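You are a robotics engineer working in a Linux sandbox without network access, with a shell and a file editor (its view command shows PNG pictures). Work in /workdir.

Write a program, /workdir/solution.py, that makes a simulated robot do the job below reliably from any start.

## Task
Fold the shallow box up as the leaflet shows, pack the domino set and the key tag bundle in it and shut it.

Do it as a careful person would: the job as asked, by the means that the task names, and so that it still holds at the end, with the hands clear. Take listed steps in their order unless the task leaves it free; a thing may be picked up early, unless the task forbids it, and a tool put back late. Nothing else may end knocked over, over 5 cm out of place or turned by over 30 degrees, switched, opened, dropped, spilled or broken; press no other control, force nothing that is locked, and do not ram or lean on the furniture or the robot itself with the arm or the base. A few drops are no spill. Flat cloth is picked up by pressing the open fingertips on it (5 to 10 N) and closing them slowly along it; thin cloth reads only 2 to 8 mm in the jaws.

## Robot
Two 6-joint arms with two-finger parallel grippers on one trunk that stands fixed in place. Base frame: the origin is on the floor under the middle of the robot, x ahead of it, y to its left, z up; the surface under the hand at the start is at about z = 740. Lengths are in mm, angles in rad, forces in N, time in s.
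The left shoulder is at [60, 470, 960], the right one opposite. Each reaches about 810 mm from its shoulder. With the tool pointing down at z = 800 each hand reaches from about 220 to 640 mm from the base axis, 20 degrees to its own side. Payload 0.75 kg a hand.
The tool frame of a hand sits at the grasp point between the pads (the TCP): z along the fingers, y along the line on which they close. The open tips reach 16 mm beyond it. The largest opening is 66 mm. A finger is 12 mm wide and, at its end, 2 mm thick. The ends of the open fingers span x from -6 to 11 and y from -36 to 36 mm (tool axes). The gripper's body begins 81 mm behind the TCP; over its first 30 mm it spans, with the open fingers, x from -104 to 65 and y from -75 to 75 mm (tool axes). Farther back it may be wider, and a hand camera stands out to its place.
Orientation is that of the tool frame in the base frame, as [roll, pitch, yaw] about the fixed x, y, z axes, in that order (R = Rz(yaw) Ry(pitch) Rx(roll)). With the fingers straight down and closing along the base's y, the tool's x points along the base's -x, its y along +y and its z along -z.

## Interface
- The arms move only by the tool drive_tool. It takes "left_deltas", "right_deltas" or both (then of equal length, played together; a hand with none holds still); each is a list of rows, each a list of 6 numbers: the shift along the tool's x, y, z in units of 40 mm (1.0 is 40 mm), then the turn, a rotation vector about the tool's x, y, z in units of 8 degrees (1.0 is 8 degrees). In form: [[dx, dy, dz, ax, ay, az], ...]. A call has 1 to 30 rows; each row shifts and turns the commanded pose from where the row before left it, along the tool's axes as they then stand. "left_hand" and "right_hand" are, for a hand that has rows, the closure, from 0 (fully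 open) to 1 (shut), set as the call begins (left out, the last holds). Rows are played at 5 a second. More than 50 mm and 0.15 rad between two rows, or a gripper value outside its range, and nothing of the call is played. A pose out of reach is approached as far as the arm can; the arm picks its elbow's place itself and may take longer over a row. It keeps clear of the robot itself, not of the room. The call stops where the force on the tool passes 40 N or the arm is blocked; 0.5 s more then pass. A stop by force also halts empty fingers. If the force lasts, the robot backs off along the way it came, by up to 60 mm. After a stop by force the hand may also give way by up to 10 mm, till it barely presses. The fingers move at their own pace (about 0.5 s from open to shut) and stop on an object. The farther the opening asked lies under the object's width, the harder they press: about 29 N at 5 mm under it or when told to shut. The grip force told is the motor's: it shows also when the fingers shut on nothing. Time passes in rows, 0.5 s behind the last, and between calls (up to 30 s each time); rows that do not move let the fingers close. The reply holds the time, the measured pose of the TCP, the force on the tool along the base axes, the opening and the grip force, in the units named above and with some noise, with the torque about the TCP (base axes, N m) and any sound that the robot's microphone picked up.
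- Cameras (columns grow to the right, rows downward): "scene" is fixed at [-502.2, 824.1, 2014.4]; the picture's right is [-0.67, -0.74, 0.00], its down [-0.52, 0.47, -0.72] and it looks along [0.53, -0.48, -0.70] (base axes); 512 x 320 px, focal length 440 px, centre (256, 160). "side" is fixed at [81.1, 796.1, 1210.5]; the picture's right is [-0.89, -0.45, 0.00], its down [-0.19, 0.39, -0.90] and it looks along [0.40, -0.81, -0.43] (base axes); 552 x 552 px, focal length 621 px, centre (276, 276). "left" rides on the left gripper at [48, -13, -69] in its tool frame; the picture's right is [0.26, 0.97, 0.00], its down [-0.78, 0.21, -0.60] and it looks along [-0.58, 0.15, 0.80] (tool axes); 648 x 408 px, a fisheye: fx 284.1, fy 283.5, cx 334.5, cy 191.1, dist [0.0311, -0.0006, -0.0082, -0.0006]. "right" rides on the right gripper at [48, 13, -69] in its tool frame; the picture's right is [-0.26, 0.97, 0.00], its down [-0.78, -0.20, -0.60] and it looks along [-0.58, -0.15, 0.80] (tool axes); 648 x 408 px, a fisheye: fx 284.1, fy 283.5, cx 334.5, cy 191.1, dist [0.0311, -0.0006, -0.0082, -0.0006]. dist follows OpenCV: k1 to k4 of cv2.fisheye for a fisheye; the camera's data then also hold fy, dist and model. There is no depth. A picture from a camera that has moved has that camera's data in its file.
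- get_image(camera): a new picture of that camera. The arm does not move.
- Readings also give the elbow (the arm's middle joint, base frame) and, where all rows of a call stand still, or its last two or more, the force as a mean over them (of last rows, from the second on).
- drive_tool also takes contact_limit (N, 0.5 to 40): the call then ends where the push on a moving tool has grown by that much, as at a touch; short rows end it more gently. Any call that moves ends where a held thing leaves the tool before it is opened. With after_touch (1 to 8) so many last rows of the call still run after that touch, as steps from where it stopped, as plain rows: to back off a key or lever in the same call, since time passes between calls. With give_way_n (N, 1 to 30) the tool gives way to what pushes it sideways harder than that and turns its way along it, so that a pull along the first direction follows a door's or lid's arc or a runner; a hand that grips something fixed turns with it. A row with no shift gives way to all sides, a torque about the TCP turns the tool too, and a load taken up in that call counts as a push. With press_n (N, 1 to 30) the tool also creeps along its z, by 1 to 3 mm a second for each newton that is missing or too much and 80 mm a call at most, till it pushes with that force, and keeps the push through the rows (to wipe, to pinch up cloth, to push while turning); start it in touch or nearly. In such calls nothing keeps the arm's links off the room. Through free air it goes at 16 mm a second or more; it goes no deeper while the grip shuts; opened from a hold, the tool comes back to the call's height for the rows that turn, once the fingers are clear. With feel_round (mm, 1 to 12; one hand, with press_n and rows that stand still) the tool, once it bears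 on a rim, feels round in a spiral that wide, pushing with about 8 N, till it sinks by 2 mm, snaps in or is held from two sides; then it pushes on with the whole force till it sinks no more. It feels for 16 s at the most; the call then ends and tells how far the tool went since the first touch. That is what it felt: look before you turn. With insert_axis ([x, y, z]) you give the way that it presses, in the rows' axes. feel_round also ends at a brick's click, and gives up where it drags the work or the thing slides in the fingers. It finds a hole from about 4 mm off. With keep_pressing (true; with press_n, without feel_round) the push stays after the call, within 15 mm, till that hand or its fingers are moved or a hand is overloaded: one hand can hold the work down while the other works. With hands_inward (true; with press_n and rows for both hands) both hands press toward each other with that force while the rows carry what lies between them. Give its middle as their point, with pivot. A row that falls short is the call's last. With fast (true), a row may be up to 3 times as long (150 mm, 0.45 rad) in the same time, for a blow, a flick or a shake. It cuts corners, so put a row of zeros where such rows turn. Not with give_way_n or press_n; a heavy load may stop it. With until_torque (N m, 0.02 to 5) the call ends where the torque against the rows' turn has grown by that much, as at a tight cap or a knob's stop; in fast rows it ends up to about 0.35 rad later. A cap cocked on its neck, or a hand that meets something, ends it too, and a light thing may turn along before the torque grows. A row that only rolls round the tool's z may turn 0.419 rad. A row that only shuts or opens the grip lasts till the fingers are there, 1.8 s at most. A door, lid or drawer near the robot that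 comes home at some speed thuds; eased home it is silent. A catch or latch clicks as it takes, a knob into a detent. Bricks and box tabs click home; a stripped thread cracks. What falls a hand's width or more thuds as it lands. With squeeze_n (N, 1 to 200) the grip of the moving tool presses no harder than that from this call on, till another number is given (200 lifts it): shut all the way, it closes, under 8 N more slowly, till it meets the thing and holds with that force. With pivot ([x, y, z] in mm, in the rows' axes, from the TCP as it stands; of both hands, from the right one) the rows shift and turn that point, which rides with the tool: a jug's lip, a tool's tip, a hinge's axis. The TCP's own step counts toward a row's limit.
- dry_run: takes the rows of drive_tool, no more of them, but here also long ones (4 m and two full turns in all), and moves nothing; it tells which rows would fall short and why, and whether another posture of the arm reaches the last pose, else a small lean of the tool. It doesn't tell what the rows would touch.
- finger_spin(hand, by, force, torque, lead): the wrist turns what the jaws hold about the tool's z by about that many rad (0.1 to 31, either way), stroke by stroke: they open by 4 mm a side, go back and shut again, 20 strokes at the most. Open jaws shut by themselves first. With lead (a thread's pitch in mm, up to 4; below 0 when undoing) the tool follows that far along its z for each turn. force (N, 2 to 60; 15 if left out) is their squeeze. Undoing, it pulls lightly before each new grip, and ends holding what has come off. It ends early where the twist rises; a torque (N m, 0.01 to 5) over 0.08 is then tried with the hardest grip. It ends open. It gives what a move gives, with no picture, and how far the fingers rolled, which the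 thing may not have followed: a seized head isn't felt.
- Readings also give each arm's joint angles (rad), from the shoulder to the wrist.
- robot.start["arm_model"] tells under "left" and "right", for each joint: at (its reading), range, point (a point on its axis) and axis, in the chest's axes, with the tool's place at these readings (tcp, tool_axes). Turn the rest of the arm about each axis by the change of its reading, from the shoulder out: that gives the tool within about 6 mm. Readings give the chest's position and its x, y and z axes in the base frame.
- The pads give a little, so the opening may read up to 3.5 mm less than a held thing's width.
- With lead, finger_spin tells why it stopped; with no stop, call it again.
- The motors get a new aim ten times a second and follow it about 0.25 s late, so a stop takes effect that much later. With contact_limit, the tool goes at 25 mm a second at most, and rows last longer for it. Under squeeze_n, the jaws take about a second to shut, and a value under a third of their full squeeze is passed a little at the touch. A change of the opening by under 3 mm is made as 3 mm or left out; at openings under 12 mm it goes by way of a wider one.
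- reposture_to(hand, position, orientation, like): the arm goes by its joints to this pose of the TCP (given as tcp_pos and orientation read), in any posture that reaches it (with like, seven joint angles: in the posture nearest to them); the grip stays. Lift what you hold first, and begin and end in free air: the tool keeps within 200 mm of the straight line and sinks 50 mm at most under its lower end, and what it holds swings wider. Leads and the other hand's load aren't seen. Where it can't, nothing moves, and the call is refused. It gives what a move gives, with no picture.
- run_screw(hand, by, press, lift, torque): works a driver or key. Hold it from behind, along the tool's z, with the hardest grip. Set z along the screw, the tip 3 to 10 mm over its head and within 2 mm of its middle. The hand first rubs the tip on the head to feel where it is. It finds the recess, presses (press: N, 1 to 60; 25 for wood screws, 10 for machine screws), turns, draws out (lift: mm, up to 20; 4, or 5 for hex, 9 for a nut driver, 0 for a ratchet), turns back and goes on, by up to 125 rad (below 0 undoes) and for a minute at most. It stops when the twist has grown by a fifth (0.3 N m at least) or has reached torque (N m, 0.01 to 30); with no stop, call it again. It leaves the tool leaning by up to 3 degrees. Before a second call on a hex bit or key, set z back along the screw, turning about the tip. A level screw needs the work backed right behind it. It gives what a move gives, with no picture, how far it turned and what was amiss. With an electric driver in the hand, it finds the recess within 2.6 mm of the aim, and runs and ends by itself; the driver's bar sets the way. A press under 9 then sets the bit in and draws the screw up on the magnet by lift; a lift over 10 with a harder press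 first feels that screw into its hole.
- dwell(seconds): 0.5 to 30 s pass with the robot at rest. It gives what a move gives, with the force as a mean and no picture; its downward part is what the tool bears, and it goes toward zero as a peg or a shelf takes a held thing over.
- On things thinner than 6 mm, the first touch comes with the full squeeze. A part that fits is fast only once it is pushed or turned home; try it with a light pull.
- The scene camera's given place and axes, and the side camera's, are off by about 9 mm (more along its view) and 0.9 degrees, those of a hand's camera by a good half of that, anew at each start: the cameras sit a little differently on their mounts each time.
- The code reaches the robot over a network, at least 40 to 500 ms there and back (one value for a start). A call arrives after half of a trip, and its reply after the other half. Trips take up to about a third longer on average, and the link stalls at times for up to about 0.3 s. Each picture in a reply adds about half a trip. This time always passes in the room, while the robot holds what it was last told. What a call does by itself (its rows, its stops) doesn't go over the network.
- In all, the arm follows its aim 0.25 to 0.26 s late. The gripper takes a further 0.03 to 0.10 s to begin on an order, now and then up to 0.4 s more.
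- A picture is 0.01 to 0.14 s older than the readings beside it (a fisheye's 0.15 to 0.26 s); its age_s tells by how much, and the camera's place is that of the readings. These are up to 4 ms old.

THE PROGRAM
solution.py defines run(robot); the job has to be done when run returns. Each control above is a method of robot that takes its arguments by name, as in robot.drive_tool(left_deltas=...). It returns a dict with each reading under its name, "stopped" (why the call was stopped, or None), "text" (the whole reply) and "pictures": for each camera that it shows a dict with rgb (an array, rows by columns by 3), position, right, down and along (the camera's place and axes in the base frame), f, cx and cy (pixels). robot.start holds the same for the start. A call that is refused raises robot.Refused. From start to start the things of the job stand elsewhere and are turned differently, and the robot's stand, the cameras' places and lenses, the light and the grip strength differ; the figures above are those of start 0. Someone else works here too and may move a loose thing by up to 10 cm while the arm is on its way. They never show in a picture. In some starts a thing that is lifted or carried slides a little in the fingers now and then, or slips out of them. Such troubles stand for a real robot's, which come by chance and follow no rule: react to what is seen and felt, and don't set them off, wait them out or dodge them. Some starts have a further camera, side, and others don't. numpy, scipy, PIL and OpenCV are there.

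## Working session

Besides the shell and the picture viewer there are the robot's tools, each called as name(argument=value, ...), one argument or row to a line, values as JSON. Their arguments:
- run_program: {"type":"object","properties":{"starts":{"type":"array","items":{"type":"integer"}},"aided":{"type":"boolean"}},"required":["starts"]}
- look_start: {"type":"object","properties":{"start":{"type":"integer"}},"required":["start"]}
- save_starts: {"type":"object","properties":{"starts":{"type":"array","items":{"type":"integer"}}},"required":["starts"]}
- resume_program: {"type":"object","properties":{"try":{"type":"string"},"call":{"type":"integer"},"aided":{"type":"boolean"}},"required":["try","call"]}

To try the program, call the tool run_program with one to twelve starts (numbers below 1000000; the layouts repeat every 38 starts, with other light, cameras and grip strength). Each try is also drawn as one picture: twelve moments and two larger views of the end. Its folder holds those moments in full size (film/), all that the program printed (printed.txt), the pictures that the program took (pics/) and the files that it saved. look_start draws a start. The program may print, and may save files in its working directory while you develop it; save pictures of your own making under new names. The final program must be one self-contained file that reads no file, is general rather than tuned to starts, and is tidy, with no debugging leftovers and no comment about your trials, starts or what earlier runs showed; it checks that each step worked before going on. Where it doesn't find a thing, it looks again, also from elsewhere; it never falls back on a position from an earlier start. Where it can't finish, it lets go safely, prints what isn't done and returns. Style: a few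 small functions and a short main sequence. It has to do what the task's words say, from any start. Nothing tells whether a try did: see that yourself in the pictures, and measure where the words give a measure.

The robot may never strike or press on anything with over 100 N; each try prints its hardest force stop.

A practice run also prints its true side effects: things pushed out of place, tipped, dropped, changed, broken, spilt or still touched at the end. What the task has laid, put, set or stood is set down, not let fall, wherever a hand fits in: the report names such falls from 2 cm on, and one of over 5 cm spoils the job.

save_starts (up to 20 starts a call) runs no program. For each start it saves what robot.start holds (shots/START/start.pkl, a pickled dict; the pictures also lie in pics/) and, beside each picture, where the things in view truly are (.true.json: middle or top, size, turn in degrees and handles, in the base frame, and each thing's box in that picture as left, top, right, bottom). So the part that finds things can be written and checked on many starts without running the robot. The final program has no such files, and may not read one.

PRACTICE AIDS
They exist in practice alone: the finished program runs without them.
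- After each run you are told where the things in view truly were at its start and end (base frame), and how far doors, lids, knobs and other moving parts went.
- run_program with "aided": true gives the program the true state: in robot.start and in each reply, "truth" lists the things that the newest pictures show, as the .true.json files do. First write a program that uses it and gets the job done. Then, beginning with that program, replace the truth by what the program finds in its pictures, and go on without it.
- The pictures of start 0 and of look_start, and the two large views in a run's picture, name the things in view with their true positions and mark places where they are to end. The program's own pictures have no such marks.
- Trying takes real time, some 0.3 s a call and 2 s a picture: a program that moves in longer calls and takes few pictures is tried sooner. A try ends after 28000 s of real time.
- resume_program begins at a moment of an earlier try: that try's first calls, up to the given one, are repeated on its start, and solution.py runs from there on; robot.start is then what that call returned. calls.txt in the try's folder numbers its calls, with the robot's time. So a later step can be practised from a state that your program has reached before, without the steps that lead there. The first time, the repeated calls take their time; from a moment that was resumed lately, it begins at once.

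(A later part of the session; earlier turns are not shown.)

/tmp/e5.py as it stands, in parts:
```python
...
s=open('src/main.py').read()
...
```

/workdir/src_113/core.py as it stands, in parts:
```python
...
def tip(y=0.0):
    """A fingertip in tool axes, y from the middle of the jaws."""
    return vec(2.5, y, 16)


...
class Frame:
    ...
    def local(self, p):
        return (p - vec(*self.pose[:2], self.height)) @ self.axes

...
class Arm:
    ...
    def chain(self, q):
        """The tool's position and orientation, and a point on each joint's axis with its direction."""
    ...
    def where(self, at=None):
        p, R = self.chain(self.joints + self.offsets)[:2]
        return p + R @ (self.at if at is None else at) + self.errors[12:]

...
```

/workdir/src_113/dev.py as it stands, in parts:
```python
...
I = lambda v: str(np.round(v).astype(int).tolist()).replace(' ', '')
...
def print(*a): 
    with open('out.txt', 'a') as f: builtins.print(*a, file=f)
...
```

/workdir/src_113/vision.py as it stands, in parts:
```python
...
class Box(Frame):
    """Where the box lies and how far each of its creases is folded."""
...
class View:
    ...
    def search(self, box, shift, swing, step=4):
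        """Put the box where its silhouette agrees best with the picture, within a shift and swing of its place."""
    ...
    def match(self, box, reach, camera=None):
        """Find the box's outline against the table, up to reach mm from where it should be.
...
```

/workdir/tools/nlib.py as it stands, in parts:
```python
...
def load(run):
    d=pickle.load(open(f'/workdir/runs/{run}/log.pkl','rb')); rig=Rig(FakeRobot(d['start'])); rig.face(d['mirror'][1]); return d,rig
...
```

```bash
cd /workdir; cat > /tmp/ps.py <<'E'
import glob,re,collections
rows=[]
for f in sorted(glob.glob('/workdir/runs/*/out.txt')):
    n=int(f.split('/')[-2][:3])
    if n<86: continue
    name=''; L=open(f).read().split('\n')
    for i,l in enumerate(L):
        m=re.match(r'== \d+ loosen (\S+)',l)
        if m: name=m[1]
        m=re.search(r'b(-?[\d.]+) \| (.*?) ?\d+ prise (\d+) .*?w\d+ *(.*)',l)
        if m:
            g=[float(x.split('/')[0]) for x in m[2].split() if '/' in x]
            nxt=next((x for x in L[i+1:i+4] if ' at [' in x),'')
            r=re.search(r'=(\d+) \|',nxt); tr=re.findall(r'[A-Z]+(\d+)',nxt.split('|')[-1])
            rows.append((n,f.split('/')[-2],name,float(m[1]),g,int(m[3]),m[4],int(r[1]) if r else None,tr))
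print(len(rows))
leans=(3,9,14,19,24,30,38,45)
for k in (5,6):
    print('gap at',leans[k],'-> next stage')
    bins=collections.defaultdict(lambda:[0,0,[]])
    for r in rows:
        g=r[4]
        if len(g)>k+1:
            b=min(int((g[k]+1)//1)-1,6); bins[b][0]+=1; bins[b][1]+= g[k+1]<g[k]-3.3; bins[b][2].append(g[k+1])
    for b in sorted(bins): print('  ',b,bins[b][:2],'min next',sorted(bins[b][2])[:6])
for lean in (24,30,38,45):
    x=[r[7] for r in rows if r[5]==lean and r[7] is not None and r[4][-1]>r[4][-2]-3.3 and r[2][0]!='w']
    y=[r[7] for r in rows if r[5]==lean and r[7] is not None and r[4][-1]<=r[4][-2]-3.3 and r[2][0]!='w']
    print(lean,'held',len(x),sorted(x)[:12],'med',sorted(x)[len(x)//2] if x else None,'| popped',len(y),sorted(y))
print([ (r[1],r[2],r[4][-3:]) for r in rows if r[5]>=38 and r[4][-1]<=r[4][-2]-3.3])
E
python /tmp/ps.py
```

```text
546
gap at 30 -> next stage
   -3 [2, 0] min next [-3.3, -3.0]
   -1 [3, 0] min next [-1.6, -1.5, -0.5]
   0 [27, 0] min next [-1.5, -1.3, -1.2, -0.8, -0.8, -0.7]
   1 [65, 0] min next [-0.4, -0.3, -0.2, -0.1, 0.4, 0.4]
   2 [81, 4] min next [-3.9, -3.2, -2.7, -1.8, 0.0, 0.0]
   3 [95, 11] min next [-6.0, -5.9, -5.3, -5.0, -4.3, -2.2]
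   4 [73, 6] min next [-6.1, -5.9, -5.0, -4.8, -1.8, 0.3]
   5 [59, 3] min next [-5.0, -4.6, 0.9, 2.4, 2.9, 3.0]
   6 [39, 3] min next [-4.4, -4.4, 2.1, 3.2, 3.7, 4.2]
gap at 38 -> next stage
   -2 [2, 0] min next [-2.9, -2.5]
   -1 [8, 0] min next [-3.3, -2.8, -2.5, -1.5, -1.2, -1.2]
   0 [37, 3] min next [-6.2, -5.9, -3.2, -2.3, -2.3, -2.2]
   1 [80, 0] min next [-2.1, -1.8, -1.6, -1.2, -1.2, -1.0]
   2 [85, 7] min next [-2.9, -2.9, -1.3, -1.3, -1.0, -1.0]
   3 [79, 3] min next [-5.0, -4.7, -2.3, 0.1, 0.1, 0.4]
   4 [61, 1] min next [0.2, 1.5, 1.9, 2.0, 2.2, 2.3]
   5 [10, 0] min next [3.3, 3.4, 3.5, 3.7, 3.8, 3.9]
   6 [3, 0] min next [4.2, 4.5, 4.9]
24 held 4 [9, 19, 24, 27] med 24 | popped 6 [4, 5, 6, 6, 6, 6]
30 held 10 [12, 13, 18, 21, 22, 25, 25, 25, 27, 30] med 25 | popped 6 [7, 8, 9, 9, 10, 11]
38 held 40 [15, 17, 19, 19, 20, 20, 20, 20, 20, 21, 21, 21] med 24 | popped 19 [5, 6, 7, 8, 8, 9, 9, 10, 10, 10, 10, 10, 10, 11, 11, 12, 15, 15, 15]
45 held 234 [16, 17, 17, 17, 17, 17, 18, 18, 18, 19, 19, 19] med 23 | popped 11 [9, 9, 10, 11, 11, 13, 14, 14, 15, 16, 23]
[('086_start17', 'w-', [2.4, 2.1, -3.9]), ('086_start33', 's+', [3.6, 3.0, -4.3]), ('086_start33', 'flap', [4.0, 3.4, -5.3]), ('087_start29', 's+', [5.2, 4.4, -1.8]), ('087_start3', 's+', [6.8, 5.9, -5.0]), ('087_start3', 'w+', [5.7, 5.2, -4.6]), ('087_start4', 's+', [5.6, 4.8, -6.1]), ('088_start4', 's+', [4.8, 4.3, -4.8]), ('099_start14', 'w+', [4.3, 3.8, -1.0]), ('099_start19', 's+', [8.0, 7.3, -4.4]), ('100_start26', 's-', [4.2, 3.6, -5.9]), ('100_start30', 's+', [4.0, 2.5, -1.0]), ('103_start2014', 's+', [4.8, 4.2, -5.9]), ('103_start2014', 's-', [6.3, 4.6, 0.2]), ('103_start2014', 'w+', [4.3, 3.6, -6.0]), ('103_start2014', 'flap', [3.1, 2.6, -1.8]), ('103_start2015', 'flap', [2.6, 2.2, -1.3]), ('103_start2018',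 's-', [3.6, 3.2, -1.5]), ('103_start2018', 'flap', [4.2, 3.9, -5.0]), ('103_start2019', 's+', [3.4, 2.6, -1.0]), ('105_start2025', 'w-', [1.2, 0.5, -5.9]), ('105_start2025', 'flap', [2.8, 2.1, -1.3]), ('105_start2026', 's+', [5.5, 3.0, -5.0]), ('105_start2031', 's-', [1.0, 0.5, -3.2]), ('105_start2036', 's-', [6.5, 4.8, 0.3]), ('105_start2036', 'w-', [4.6, 3.5, -0.7]), ('106_start2036', 's-', [6.5, 5.1, 0.9]), ('106_start2036', 'w-', [7.7, 6.0, 2.1]), ('106_start2040', 's+', [2.7, 2.1, -2.7]), ('106_start2040', 'w+', [7.2, 6.5, -4.4]), ('106_start2040', 'flap', [4.3, 3.5, -2.3]), ('106_start2043', 's+', [4.3, 3.8, -2.2]), ('106_start2043', 'flap', [2.5, 2.2, -3.2]), ('106_start2045', 'w+', [3.4, 2.7, -2.9]), ('108_start2036', 's+', [5.4, 4.8, -5.0]), ('108_start2036', 's-', [5.1, 3.1, -0.8]), ('108_start2036', 'w-', [5.7, 3.8, -0.1]), ('108_start2042', 's-', [4.6, 2.7, -1.0]), ('114_start5320', 's+', [3.6, 2.9, -2.9]), ('114_start5332', 's+', [3.7, 3.0, -4.7]), ('114_start5334', 's-', [1.4, 0.4, -6.2])]
```

```bash
cd /workdir; for s in 5333 5339 5344 5349; do echo "--- $s"; sed -n '/^== 17/,/^== 18/p' runs/114_start$s/out.txt | grep -E "held|off|twisted| at |RETRY" | cut -c1-150; done; sed -n '/^== 17/,/RETRY/p' runs/114_start5349/out.txt | tail -14 | cut -c1-130
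```

```text
--- 5333
784 held  
795 off  RLW94
891 held  
905 off  LLW75
921 twisted! l[0,278,25] e[0,0,2] F[-2,2,1] w2 d[4.1 -0.8 0.8] LF109 lid-1
930 at [398.3 -79.6 0.5] back=5 lid=-2 flap=64 w+=96 w-=77 | d[-0.1 -1 0.2] LF64 WT88
931 RETRY the wings and the flap do not stay in r[6,-76,91] e[1,1,1] F[-1,1,-1] w31 l[-58,235,143] e[0,0,3] F[-2,2,-1] w66  
957 at [397.8 -78.8 0.4] back=11 lid=-1 flap=32 | d[-0.6 0.8 0.1] BW10 LF32
1024 held  LF9 LLW159
1035 off  LLW95
1051 twisted! l[1,277,23] e[1,-1,1] F[-1,2,1] w2 d[-4.6 -0.2 0.1] LF110 lid-1
1060 at [401.3 -80.1 0.5] back=4 lid=-2 flap=64 w-=98 | d[-1.2 -1.4 0.2] LF64
--- 5339
855 held  RLW171
869 off  RLW102
926 held  
943 off  
959 twisted! l[1,278,25] e[1,0,3] F[-1,2,2] w2 d[1.3 -1 -0.3] LF109 lid-1
968 at [407.1 -100.4 -0.1] back=4 lid=-2 flap=64 w+=103 w-=73 | d[-0.8 -0.7 -0.1] LF64 WT88
969 RETRY the wings and the flap do not stay in r[3,-78,90] e[1,0,0] F[0,0,-2] w30 l[-58,234,144] e[-1,-1,4] F[-1,0,-1] w66  
995 at [408.9 -100.4 0.5] back=10 lid=-1 flap=32 | d[1.1 0.2 0.5] BW9 LF32
1059 held  LF9 LLW160
1073 off  LLW96
1089 twisted! l[2,279,23] e[2,1,1] F[-2,2,1] w2 d[-3.9 -1.8 -0.5] LF110 lid-1
1098 at [412.3 -99.3 1.5] back=5 lid=-3 flap=64 w-=98 | d[0.4 -0.7 0.5] LF64 WT86
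--- 5344
898 held  LLW160
912 off  LLW96
966 held  
983 off  
999 twisted! r[1,278,23] e[1,0,1] F[0,2,2] w2 d[0.3 -0.2 0.2] LF110 lid-1
1008 at [413.3 -93.3 -1.7] back=3 lid=-1 flap=65 w+=97 w-=73 | d[-2.2 0.2 -0.1] LF64 WT88
1009 RETRY the wings and the flap do not stay in l[4,-78,90] e[1,0,0] F[1,0,-2] w31 r[-59,234,143] e[0,0,3] F[-2,2,-1] w66  
1035 at [414.2 -92.8 -1.4] back=8 lid=1 flap=32 | d[-0.2 -0.3 0.2] BW9 LF32
1102 held  RLW160
1113 off  RLW95
1129 twisted! r[1,279,24] e[1,1,2] F[-1,2,0] w2 d[-2.2 -1.3 0.2] LF110 lid-1
1138 at [415.8 -91.7 -1.3] back=4 lid=-2 flap=65 w-=98 | d[-0.7 -0.2 0.4] LF64
--- 5349
798 held  LLW167
812 off  LLW100
871 RETRY the wing does not fold over l[-52,101,158] e[32,-18,0] F[5,-8,-2] w0 r[-2,123,176] e[-5,0,6] F[-3,8,1] w5  BW69 LF10 RLW25 lid8
893 at [389.4 -207.6 -2.2] back=27 lid=3 flap=22 w+=31 w-=24 | d[-1.3 -1.1 -1.3] LF18 RLW52 lid0
w15 F[-2,-8,18] e[-1,0] 914 at [409.3 -87 -4.5] | d[0.6 0.6 -0.6] BW28 lid-2
993 held  LLW162 lid7
1010 off  LLW100
1061 held  RLW161
1072 off  RLW96
1088 twisted! r[1,280,25] e[1,2,2] F[-1,2,1] w2 d[-0.4 -1.4 -0.6] LF109 lid-1
1097 at [408.5 -85 -4.4] back=4 lid=-1 flap=64 w+=101 w-=98 | d[-1.2 0.5 -0.6] LF64 WT87
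837 w90 felt 85 e[2,0,2] m[2,4,-2] h[2,6,-3]  RLW85
840 w105 felt 104 e[3,0,1] m[0,4,-3] h[1,5,-3]  RLW102
843 w120 felt 121 e[2,-1,1] m[-2,4,-3] h[1,5,-3]  RLW117
846 w135 felt 136 e[1,-1,0] m[-2,5,-3] h[1,7,-2]  RLW128
849 w150 felt 146 e[-11,-2,-5] m[6,6,0] h[2,7,-3]  RLW131
852 w150 felt 143 e[-11,-3,-4] m[13,8,3] h[3,7,-2]  
855 w150 felt 143 e[-10,-2,-3] m[20,10,5] h[5,8,-4]  
858 w150 felt 151 e[16,0,8] m[9,10,-1] h[4,8,-2]  RLW145
861 w165 felt 168 e[24,1,4] m[-8,10,-3] h[-1,7,2]  RLW158
864 w165 felt 171 e[25,1,1] m[-25,9,-4] h[-9,6,7]  RLW162
867 w165 felt 168 e[23,1,3] m[-41,9,-6] h[-13,5,10]  RLW156
870 w165 felt 145 e[-4,0,10] m[-38,9,-13] h[-5,5,1]  BW71 LF5 RLW67 lid12
fold_wings_and_flap: the wing does not fold over
871 RETRY the wing does not fold over l[-52,101,158] e[32,-18,0] F[5,-8,-2] w0 r[-2,123,176] e[-5,0,6] F[-3,8,1] w5  BW69 LF10 RLW
```

```bash
cd /workdir; for s in 5333 5339 5344; do echo "--- $s"; sed -n '/^== 17/,/RETRY/p' runs/114_start$s/out.txt | awk '/done!/{n++} n==1' | cut -c1-110 | sed -n '6,40p'; done; for f in runs/114_start*/out.txt; do echo $f $(sed -n '/^== 17/,/twisted/p' $f | grep -c felt); done
```

```text
--- 5333
814 w27 felt 8 e[4,2,0] m[-14,5,-1] h[-5,5,4]  LLW36
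817 w42 felt 18 e[0,2,-3] m[-14,4,1] h[-7,4,4]  LLW34
820 w57 felt 35 e[-3,2,-2] m[-12,3,3] h[-7,4,4]  LLW40
823 w73 felt 48 e[-9,-1,0] m[-6,3,2] h[-3,5,2]  LLW46
826 w73 felt 49 e[-8,-1,0] m[0,4,2] h[-1,6,0]  
829 w73 felt 52 e[-6,0,1] m[4,4,1] h[1,4,-1]  LLW50
832 w73 felt 52 e[-6,-1,2] m[9,5,0] h[4,5,-3]  
835 w88 felt 70 e[-7,-1,4] m[14,6,-3] h[9,6,-7]  LLW64
838 w88 felt 79 e[-1,-2,6] m[14,7,-7] h[11,6,-10]  LLW75 lid10
841 w88 felt 87 e[4,-3,6] m[11,9,-12] h[12,6,-11]  BW69 LLW83
844 w88 felt 94 e[8,-2,6] m[6,11,-16] h[11,6,-12]  LLW88
847 w104 felt 107 e[6,-3,4] m[1,12,-19] h[11,6,-11]  LLW104
850 w104 felt 127 e[15,0,-5] m[-9,12,-16] h[3,6,-5]  LLW119
853 w104 felt 118 e[10,1,-3] m[-16,12,-14] h[0,5,-2]  LLW113 lid8
856 w104 felt 105 e[3,2,-1] m[-18,10,-13] h[0,4,-3]  LLW103
859 w119 felt 109 e[-5,3,-1] m[-15,9,-13] h[1,5,-3]  LLW109
862 w119 felt 113 e[-3,2,-1] m[-13,7,-12] h[0,4,-3]  
865 w134 felt 134 e[0,2,0] m[-13,6,-12] h[0,4,-4]  LLW126
868 w150 felt 151 e[-15,-1,-9] m[-2,7,-6] h[1,7,-2]  LLW130
871 w150 felt 149 e[-15,-2,-9] m[8,8,1] h[2,7,-1]  
874 w150 felt 145 e[-14,-1,-7] m[18,9,6] h[4,8,0]  
877 w150 felt 143 e[-13,0,-5] m[27,9,9] h[6,9,-1]  BW67
880 w165 felt 147 e[-3,-2,10] m[29,11,2] h[14,11,-6]  LLW150
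883 w165 felt 180 e[30,3,-8] m[8,9,8] h[-5,8,8]  LLW84
886 w165 felt 174 e[11,2,-4] m[1,7,10] h[-5,8,8]  
889 w165 felt 168 e[3,-1,-1] m[-2,8,11] h[-5,9,9]  
891 held  
894 w145 felt 149 e[5,0,1] m[-5,8,11] h[-6,9,10]  
897 w145 felt 146 e[1,-1,0] m[-6,8,10] h[-6,9,10]  
900 w128 felt 126 e[0,0,2] m[-6,8,9] h[-5,7,8]  
903 w114 felt 109 e[0,0,3] m[-6,8,7] h[-4,7,6]  LLW78
905 off  LLW75
--- 5339
888 w60 felt 40 e[-3,0,-1] m[3,6,6] h[-3,8,4]  LLW48
891 w75 felt 56 e[-4,0,1] m[6,6,6] h[1,8,1]  LLW59
894 w90 felt 86 e[3,-1,3] m[4,7,3] h[2,8,0]  LLW86
897 w105 felt 105 e[3,0,2] m[1,7,2] h[1,7,1]  LLW103
900 w120 felt 120 e[2,-1,2] m[0,8,1] h[0,7,0]  LLW117
903 w135 felt 136 e[1,0,0] m[0,7,1] h[1,8,0]  LLW129
906 w150 felt 144 e[-10,0,-3] m[7,8,3] h[1,8,0]  LLW132
909 w150 felt 143 e[-10,-1,-3] m[14,9,5] h[3,9,-1]  
912 w150 felt 144 e[-9,-1,-3] m[20,9,7] h[6,10,-1]  
915 w150 felt 161 e[26,2,2] m[2,8,5] h[-4,9,7]  LLW87
918 w165 felt 182 e[11,-1,-9] m[-5,8,12] h[-11,8,12]  LLW79
921 w165 felt 172 e[3,-1,-3] m[-7,9,14] h[-11,9,12]  
924 w165 felt 168 e[0,0,-2] m[-7,9,15] h[-10,9,12]  
926 held  
929 w145 felt 146 e[5,0,3] m[-10,9,14] h[-10,9,12]  
932 w145 felt 144 e[1,-2,1] m[-11,10,13] h[-10,9,12]  
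935 w128 felt 120 e[-2,0,4] m[-9,10,10] h[-6,9,8]  
938 w114 felt 103 e[-3,1,5] m[-7,10,6] h[-4,9,6]  LLW73
941 w114 felt 109 e[-1,1,0] m[-6,9,6] h[-4,9,5]  
943 off  
--- 5344
931 w77 felt 61 e[-3,0,1] m[7,4,3] h[1,6,-1]  RLW65
934 w92 felt 88 e[3,0,3] m[5,5,1] h[2,6,-1]  RLW89
937 w106 felt 110 e[5,0,1] m[2,5,0] h[0,7,0]  RLW107
940 w121 felt 123 e[2,0,1] m[0,5,0] h[-1,6,0]  RLW118
943 w136 felt 136 e[1,0,1] m[-1,5,-1] h[0,6,1]  RLW129
946 w150 felt 142 e[-11,-3,-3] m[7,7,1] h[3,7,-1]  RLW132
949 w150 felt 144 e[-10,-2,-3] m[14,8,3] h[3,7,-2]  
952 w150 felt 141 e[-11,-2,-2] m[21,9,5] h[6,9,-3]  
955 w150 felt 170 e[33,3,-4] m[-2,7,8] h[-9,7,10]  RLW86
958 w165 felt 177 e[5,-1,-6] m[-5,8,12] h[-9,7,11]  BW66 RLW79
961 w165 felt 171 e[1,1,-3] m[-6,7,14] h[-9,7,12]  
964 w165 felt 165 e[1,1,0] m[-7,6,14] h[-9,7,12]  
966 held  
969 w145 felt 143 e[2,-3,3] m[-8,8,12] h[-7,9,11]  
972 w128 felt 121 e[-1,-2,5] m[-7,10,9] h[-5,8,8]  
975 w128 felt 128 e[2,3,3] m[-8,7,7] h[-5,8,7]  
978 w114 felt 101 e[-5,-3,4] m[-5,9,4] h[-2,8,4]  LF11 RLW72
981 w114 felt 107 e[-2,0,1] m[-3,9,4] h[-2,8,5]  
983 off  
runs/114_start5320/out.txt 35
runs/114_start5327/out.txt 31
runs/114_start5329/out.txt 36
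runs/114_start5332/out.txt 48
runs/114_start5333/out.txt 52
runs/114_start5334/out.txt 0
runs/114_start5336/out.txt 50
runs/114_start5339/out.txt 44
runs/114_start5342/out.txt 34
runs/114_start5344/out.txt 47
runs/114_start5349/out.txt 79
runs/114_start5354/out.txt 33
```

```bash
cd /workdir; cat > /tmp/v2.py <<'E'
exec(open('/workdir/tools/nlib.py').read())
def show(run,a,b):
    d,rig=load(run); last=None; print(run)
    for e in d['log']:
        if e['f']!='get_image': last=e; continue
        if a<=e['n']<=b:
            T={t['name'][12:]:t for t in e['r']['truth']}; r=last['r']; out=[]
            for arm in rig.arms:
                arm.errors=last['arms'][arm.name]['errors']; arm.at=last['arms'][arm.name]['at']
            rig.reading=r
            g=lambda n:I(T[n]['centre']) if n in T else '-'
            print(e['n'],e['tag'][:14],'box',g(''),T['']['yaw'] if '' in T else '','lid',g('lid'),'LW',g('left lid wing'),T.get('left lid wing',{}).get('now'),'RW',g('right lid wing'),'tip',I(rig.front.where()),'F',I(rig.front.force),'hold',I(rig.back.where()),f'w{rig.back.width:.1f}',I(rig.back.torque)[-6:])
show('114_start5339',885,921)
E
python /tmp/v2.py
```

```text
114_start5339
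885 w60 felt 35 e[ box [513,-436,753] 157.0 lid [407,14,872] LW [322,-1,880] 45.4 RW [475,-1,878] tip [305,0,902] F [-2,3,-1] hold [409,21,919] w2.1 0,250]
888 w60 felt 40 e[ box [513,-436,753] 157.0 lid [407,14,872] LW [322,-2,880] 47.6 RW [475,-1,878] tip [307,-3,902] F [-4,1,-1] hold [409,21,919] w2.1 0,220]
891 w75 felt 56 e[ box [513,-436,753] 157.0 lid [411,17,872] LW [330,-2,880] 59.4 RW [480,2,879] tip [318,-7,902] F [-6,0,3] hold [412,24,918] w2.1 0,240]
894 w90 felt 86 e[ box [513,-436,753] 157.0 lid [412,17,872] LW [339,-4,880] 85.5 RW [480,2,879] tip [335,-12,902] F [-6,-2,2] hold [413,24,919] w2.1 0,180]
897 w105 felt 105  box [513,-436,753] 157.0 lid [411,16,871] LW [344,-3,878] 102.8 RW [480,1,878] tip [346,-12,901] F [-5,-2,1] hold [413,23,917] w2.1 0,120]
900 w120 felt 120  box [513,-436,753] 157.0 lid [410,17,871] LW [347,-1,877] 116.8 RW [479,1,878] tip [353,-8,900] F [-5,-4,-1] hold [412,24,917] w1.9 0,-10]
903 w135 felt 136  box [513,-436,753] 157.0 lid [410,18,871] LW [350,3,877] 129.3 RW [478,0,879] tip [359,-2,901] F [-4,-3,1] hold [412,24,918] w1.9 00,20]
906 w150 felt 144  box [513,-436,753] 157.0 lid [411,18,872] LW [352,5,877] 131.6 RW [479,0,880] tip [354,8,899] F [-5,-6,1] hold [413,25,919] w1.9 0,-60]
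909 w150 felt 143  box [513,-436,753] 157.0 lid [413,19,873] LW [354,6,878] 131.7 RW [481,1,880] tip [356,9,899] F [-7,-3,0] hold [415,25,919] w2.1 0,-10]
912 w150 felt 144  box [513,-436,753] 157.0 lid [416,19,874] LW [357,6,879] 132.7 RW [484,2,882] tip [359,9,900] F [-8,-3,1] hold [417,26,920] w1.9 0,-20]
915 w150 felt 161  box [513,-436,753] 157.0 lid [399,6,873] LW [326,-11,880] 86.8 RW [467,-12,881] tip [384,-4,904] F [-2,-1,2] hold [407,18,920] w1.9 ,0,70]
918 w165 felt 182  box [513,-436,753] 157.0 lid [399,6,874] LW [323,-10,880] 79.3 RW [467,-13,881] tip [367,9,898] F [3,2,-2] hold [401,13,920] w1.9 0,-40]
921 w165 felt 172  box [513,-436,753] 157.0 lid [399,6,874] LW [323,-11,881] 79.3 RW [467,-13,882] tip [359,3,900] F [3,2,-1] hold [401,13,921] w1.9 0,-10]
```

```bash
cd /workdir; sed -n '/^== 17/,/RETRY/p' runs/114_start5333/out.txt | cut -c1-110 | grep -A8 "^795 off" | head -9; for s in 5332 5336; do echo "--- $s";  sed -n '/^== 17/,/twisted/p' runs/114_start$s/out.txt | awk '/felt/{printf "%s/%s%s ", $2,$4,$5; t=$0; sub(/.*\] +/,"",t); if (t ~ /LW/) {match(t,/LW[0-9]+/); printf "T%s ", substr(t,RSTART+2,RLENGTH-2)} } /done/{print ""; print ""}'; done
```

```text
795 off  RLW94
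797 done! l[2,125,177] e[1,1,6] F[0,-1,0] w2 d[-2.9 -0.8 -0.2] 
802 w22 felt 361 e[1,-2,-1] m[1,8,1] h[0,6,1]  
805 w27 felt 9 e[5,-1,1] m[-3,8,1] h[-2,5,1]  LLW40
808 w27 felt 13 e[7,1,3] m[-8,8,-1] h[-2,5,1]  
811 w27 felt 8 e[5,2,0] m[-12,7,-1] h[-4,5,3]  LLW38
814 w27 felt 8 e[4,2,0] m[-14,5,-1] h[-5,5,4]  LLW36
817 w42 felt 18 e[0,2,-3] m[-14,4,1] h[-7,4,4]  LLW34
820 w57 felt 35 e[-3,2,-2] m[-12,3,3] h[-7,4,4]  LLW40
--- 5332
w31/10e[3,-7,-1] w36/21e[2,-5,4] T38 w50/32e[3,-5,2] T51 w64/42e[7,-5,1] T57 w64/48e[4,-4,3] T60 w64/47e[4,-4,3] w64/46e[4,-4,3] w78/90e[-13,2,0] T102 w78/86e[-11,12,-4] T100 w78/79e[-9,10,-5] T97 w78/71e[-5,4,-5] T90 w92/81e[1,-4,-2] T94 w105/88e[7,-5,-1] T102 w105/96e[3,-3,-1] T107 w119/111e[4,-1,-1] T118 w133/118e[8,5,2] T125 w133/139e[-4,3,-1] T147 w147/156e[-5,3,-3] T158 w147/157e[-5,3,-3] T160 w147/156e[-5,1,-3] w147/151e[-2,-2,-1] T155 w161/148e[8,-2,3] T150 w161/151e[5,-4,3] T154 w161/153e[5,-2,2] T157 w161/155e[3,-2,2] T160 w145/157e[-5,0,-4] w145/151e[-7,2,0] T153 w145/147e[-3,2,0] T151 w128/128e[-2,0,2] T132 w114/109e[0,2,3] T114 

w25/7e[2,-1,1] w30/13e[3,1,1] T36 w45/25e[1,1,-1] T45 w60/38e[-2,1,-3] T52 w75/52e[-6,0,-1] T62 w75/60e[-1,0,0] T68 w90/83e[1,1,1] T87 w105/102e[1,1,1] T103 w120/124e[2,0,-1] T119 w135/134e[0,0,0] T128 w150/141e[-10,-3,-2] T132 w150/141e[-10,-3,-2] w150/155e[14,2,4] T152 w150/157e[4,-2,-2] w165/167e[0,1,-1] T162 w145/145e[0,-2,1] T138 w128/127e[1,0,2] T123 w114/113e[1,0,0] T111 

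--- 5336
w29/8e[3,-6,-1] w34/20e[1,-6,4] T41 w48/29e[3,-6,1] T49 w62/44e[3,-5,0] T61 w76/63e[2,1,3] T76 w91/91e[-5,1,0] T100 w105/106e[-3,0,-2] T113 w119/116e[2,4,-1] T121 w133/128e[4,0,-1] T134 w147/155e[-3,1,-4] T156 w161/166e[0,2,-3] T165 w145/153e[-7,4,-1] T155 w145/151e[-7,4,0] T153 w145/147e[-2,0,0] T149 w128/124e[1,1,2] T129 w114/107e[2,-1,3] T113 

w25/361e[1,-1,-3] w30/12e[5,0,0] T40 w30/13e[6,0,0] w30/12e[5,1,0] T38 w30/9e[4,1,-2] T36 w45/24e[0,3,-2] w60/37e[-4,2,-2] T38 w75/51e[-9,-1,1] T48 w75/54e[-7,-2,1] w75/55e[-6,-3,2] T50 w75/58e[-5,-1,3] w90/74e[-6,-3,6] T67 w90/80e[-2,-3,6] T76 w90/90e[5,-3,6] T84 w90/94e[7,-2,6] T88 w105/110e[6,2,2] T103 w105/111e[6,0,1] w105/109e[5,2,0] w120/137e[7,4,-7] T126 w120/138e[8,5,-7] w120/132e[4,5,-5] T121 w120/123e[1,4,-3] T116 w135/135e[-1,4,-1] T124 w150/146e[-10,-5,-4] T129 w150/147e[-9,-4,-4] w150/144e[-9,-5,-3] w150/143e[-8,-2,-1] T131 w165/145e[-11,-1,5] T134 w165/154e[-3,1,5] T147 w165/165e[2,-1,1] T158 w145/156e[10,-2,-2] T149 w145/149e[3,1,-1] T142 w128/130e[1,4,0] T124 w114/114e[2,1,2] T110 
```

```bash
cd /workdir; cat > /tmp/v3.py <<'E'
exec(open('/workdir/tools/nlib.py').read())
def show(run,a,b):
    d,rig=load(run); print(run)
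    for e in d['log']:
        if a<=e['n']<=b and e['f']!='get_image':
            rig.reading=e['r']; arm=rig.front; s=e['arms'][arm.name]; arm.errors=s['errors']; box=Box(*e['box'][0])
            w=arm.width; R=arm.chain(arm.joints+arm.offsets)[1]
            print(e['n'],e['f'][:5],f'w{w:.1f}','tips',*(box.local(arm.where(tip(k*(w+2)/2))).round(1) for k in (1,-1)),'lean',round(np.degrees(np.arcsin(R[2,1])),1),'goal',box.local(s['goal'][0]+s['goal'][1]@s['at']).round(1),'F',I(arm.force),'ff',I(s['push']),(e['r']['stopped'] or '')[:20])
show('114_start5334',273,286)
E
python /tmp/v3.py; grep -l "STOP.*force" runs/10[3-9]_*/out.txt runs/11*/out.txt | while read f; do echo $f; grep -B1 "STOP.*force" $f | cut -c1-20,100-230 | head -3; done
```

```text
114_start5334
273 drive w51.8 tips [-123.7  -62.3   19.9] [-72.5 -61.6   3.3] lean 18.0 goal [-71.6 -60.5   4.9] F [-5,4,22] ff [4,0,-29] 
274 drive w51.5 tips [-121.7  -62.    24.2] [-72.3 -61.2   3.6] lean 22.6 goal [-71.6 -60.5   4.4] F [-5,5,23] ff [4,0,-29] 
275 drive w51.2 tips [-119.2  -61.8   29.5] [-72.4 -60.9   4.3] lean 28.3 goal [-71.6 -60.5   4. ] F [-5,5,24] ff [4,0,-28] 
276 drive w50.2 tips [-115.   -62.5   34.8] [-73.  -61.5   3.9] lean 36.4 goal [-71.6 -60.5   3.7] F [-6,6,24] ff [4,0,-26] 
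277 drive w43.6 tips [-107.7  -65.7   35.1] [-74.9 -64.6   3.5] lean 43.8 goal [-71.6 -60.5   3.7] F [-3,6,22] ff [4,0,-24] 
278 dwell w43.9 tips [-107.9  -65.7   35.2] [-74.7 -64.6   3.4] lean 43.8 goal [-71.6 -60.5   3.7] F [-4,5,20] ff [4,0,-24] 
280 drive w57.1 tips [-114.1  -65.9   44.7] [-71.6 -63.8   3.7] lean 44.0 goal [-70.5 -64.5  -0.7] F [0,2,14] ff [0,0,-15] 
281 drive w57.8 tips [-125.3  -64.9   27.5] [-70.5 -63.9   3.4] lean 23.8 goal [-70.5 -64.5  -0.7] F [-1,-1,10] ff [0,0,-8] 
282 drive w19.8 tips [-93.  -64.5  12.5] [-73.2 -63.6   3.5] lean 24.3 goal [-70.5 -64.5  -0.7] F [0,0,0] ff [0,0,-6] stopped in row 3 (ri
284 drive w31.7 tips [-97.9 -63.1  17.5] [-67.2 -62.    3.7] lean 24.1 goal [-73.1 -63.6   3.5] F [0,0,2] ff [0,0,0] 
285 drive w31.7 tips [-99.9 -66.1 128.5] [-69.3 -65.3 114.4] lean 24.7 goal [-73.1 -63.6 120. ] F [0,0,-1] ff [0,0,0] 
286 repos w31.7 tips [ -86.6 -281.3  250. ] [ -85.5 -315.   249.9] lean 0.2 goal [-73.1 -63.6 120. ] F [2,1,1] ff [0,0,0] 
runs/103_start2024/out.txt
439 pinched r[-1,-79
441 STOP in row 2 (r
runs/106_start2036/out.txt
542 pinched r[-2,-79
544 STOP in row 2 (r
runs/108_start2042/out.txt
715 pinched r[-2,-77
717 STOP in row 2 (r
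runs/114_start5334/out.txt
-28 -29 -26 -27 4 39.4/24 0.4/24 -6.2/22 279 prise 45 r[-70,-64,-1] e[1,-4,-4] F[-4,5,20] w44  LS17
282 STOP in row 3 (r
```

```bash
cd /workdir; for f in 103_start2024 106_start2036 108_start2042; do grep -B2 -A2 "STOP.*force" runs/$f/out.txt | cut -c1-100 | grep -v "^lock_front" | head -4; done; grep -h "pinched r\[\|pinched l\[" runs/114_start*/out.txt | cut -c1-80
```

```text
437 deep r[-2,-81,6] e[-2,2,-3] F[2,2,-3] w21  FW89 IW81 LFE90 RFE90 WT84
439 pinched r[-1,-79,7] e[-1,0,-2] F[2,1,-2] w8  IW109 WT71
441 STOP in row 2 (right hand): the force on the tool passed its limit 
442 RETRY stopped in row 2 (right hand): the force on the tool passed its limit at 40 N (the reading
540 deep r[-2,-82,6] e[-2,1,-3] F[4,2,-5] w18  FW89 IW91 RFE90 WT78
542 pinched r[-2,-79,7] e[-2,0,-4] F[3,5,-5] w8  IW110 WT70
544 STOP in row 2 (right hand): the force on the tool passed its limit 
545 RETRY stopped in row 2 (right hand): the force on the tool passed its limit at 40 N (the reading
713 deep r[-2,-82,9] e[-2,1,0] F[2,1,-1] w18  FW89 IW100 LFE90 RFE90 WT72
715 pinched r[-2,-77,8] e[-2,1,-4] F[4,5,0] w8  IW110 WT70
717 STOP in row 2 (right hand): the force on the tool passed its limit 
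718 RETRY stopped in row 2 (right hand): the force on the tool passed its limit at 40 N (the reading
756 pinched r[-1,-77,11] e[-1,2,-1] F[2,4,-1] w8  IW109 WT71
739 pinched r[-4,-76,6] e[-4,2,-5] F[2,5,-5] w8  IW109 WT71
724 pinched l[-1,-76,10] e[-1,2,-1] F[2,4,-5] w8  IW109 WT71
822 pinched l[-1,-77,10] e[-1,2,-1] F[2,3,-5] w8  IW109 WT71
689 pinched r[-1,-76,12] e[-1,3,0] F[3,5,0] w9  IW109 WT71
815 pinched r[0,-77,12] e[0,2,1] F[2,3,-4] w8  IW109 WT71
728 pinched r[-2,-77,8] e[-2,2,-3] F[1,2,-5] w8  IW110 WT71
759 pinched r[-1,-77,10] e[-1,2,-2] F[3,5,-1] w8  IW110 WT70
782 pinched l[-1,-78,10] e[-1,1,-2] F[3,4,-4] w8  IW109 WT71
699 pinched l[-4,-76,8] e[-4,2,-3] F[3,5,-6] w9  IW110 WT70
815 pinched l[-2,-77,8] e[-2,1,-4] F[4,6,-6] w8  IW110 WT70
```

```bash
cd /workdir; ls; wc -l src/*.py
```

```text
dev
pics
runs
shots
solution.py
src
src_061
src_066
src_068
src_070
src_077
src_082
src_086
src_098
src_102
src_106
src_106b
src_113
start0
tools
v
  323 src/core.py
   91 src/dev.py
    8 src/exp.py
  142 src/look.py
  332 src/main.py
  454 src/skills.py
  282 src/vision.py
 1632 total
```

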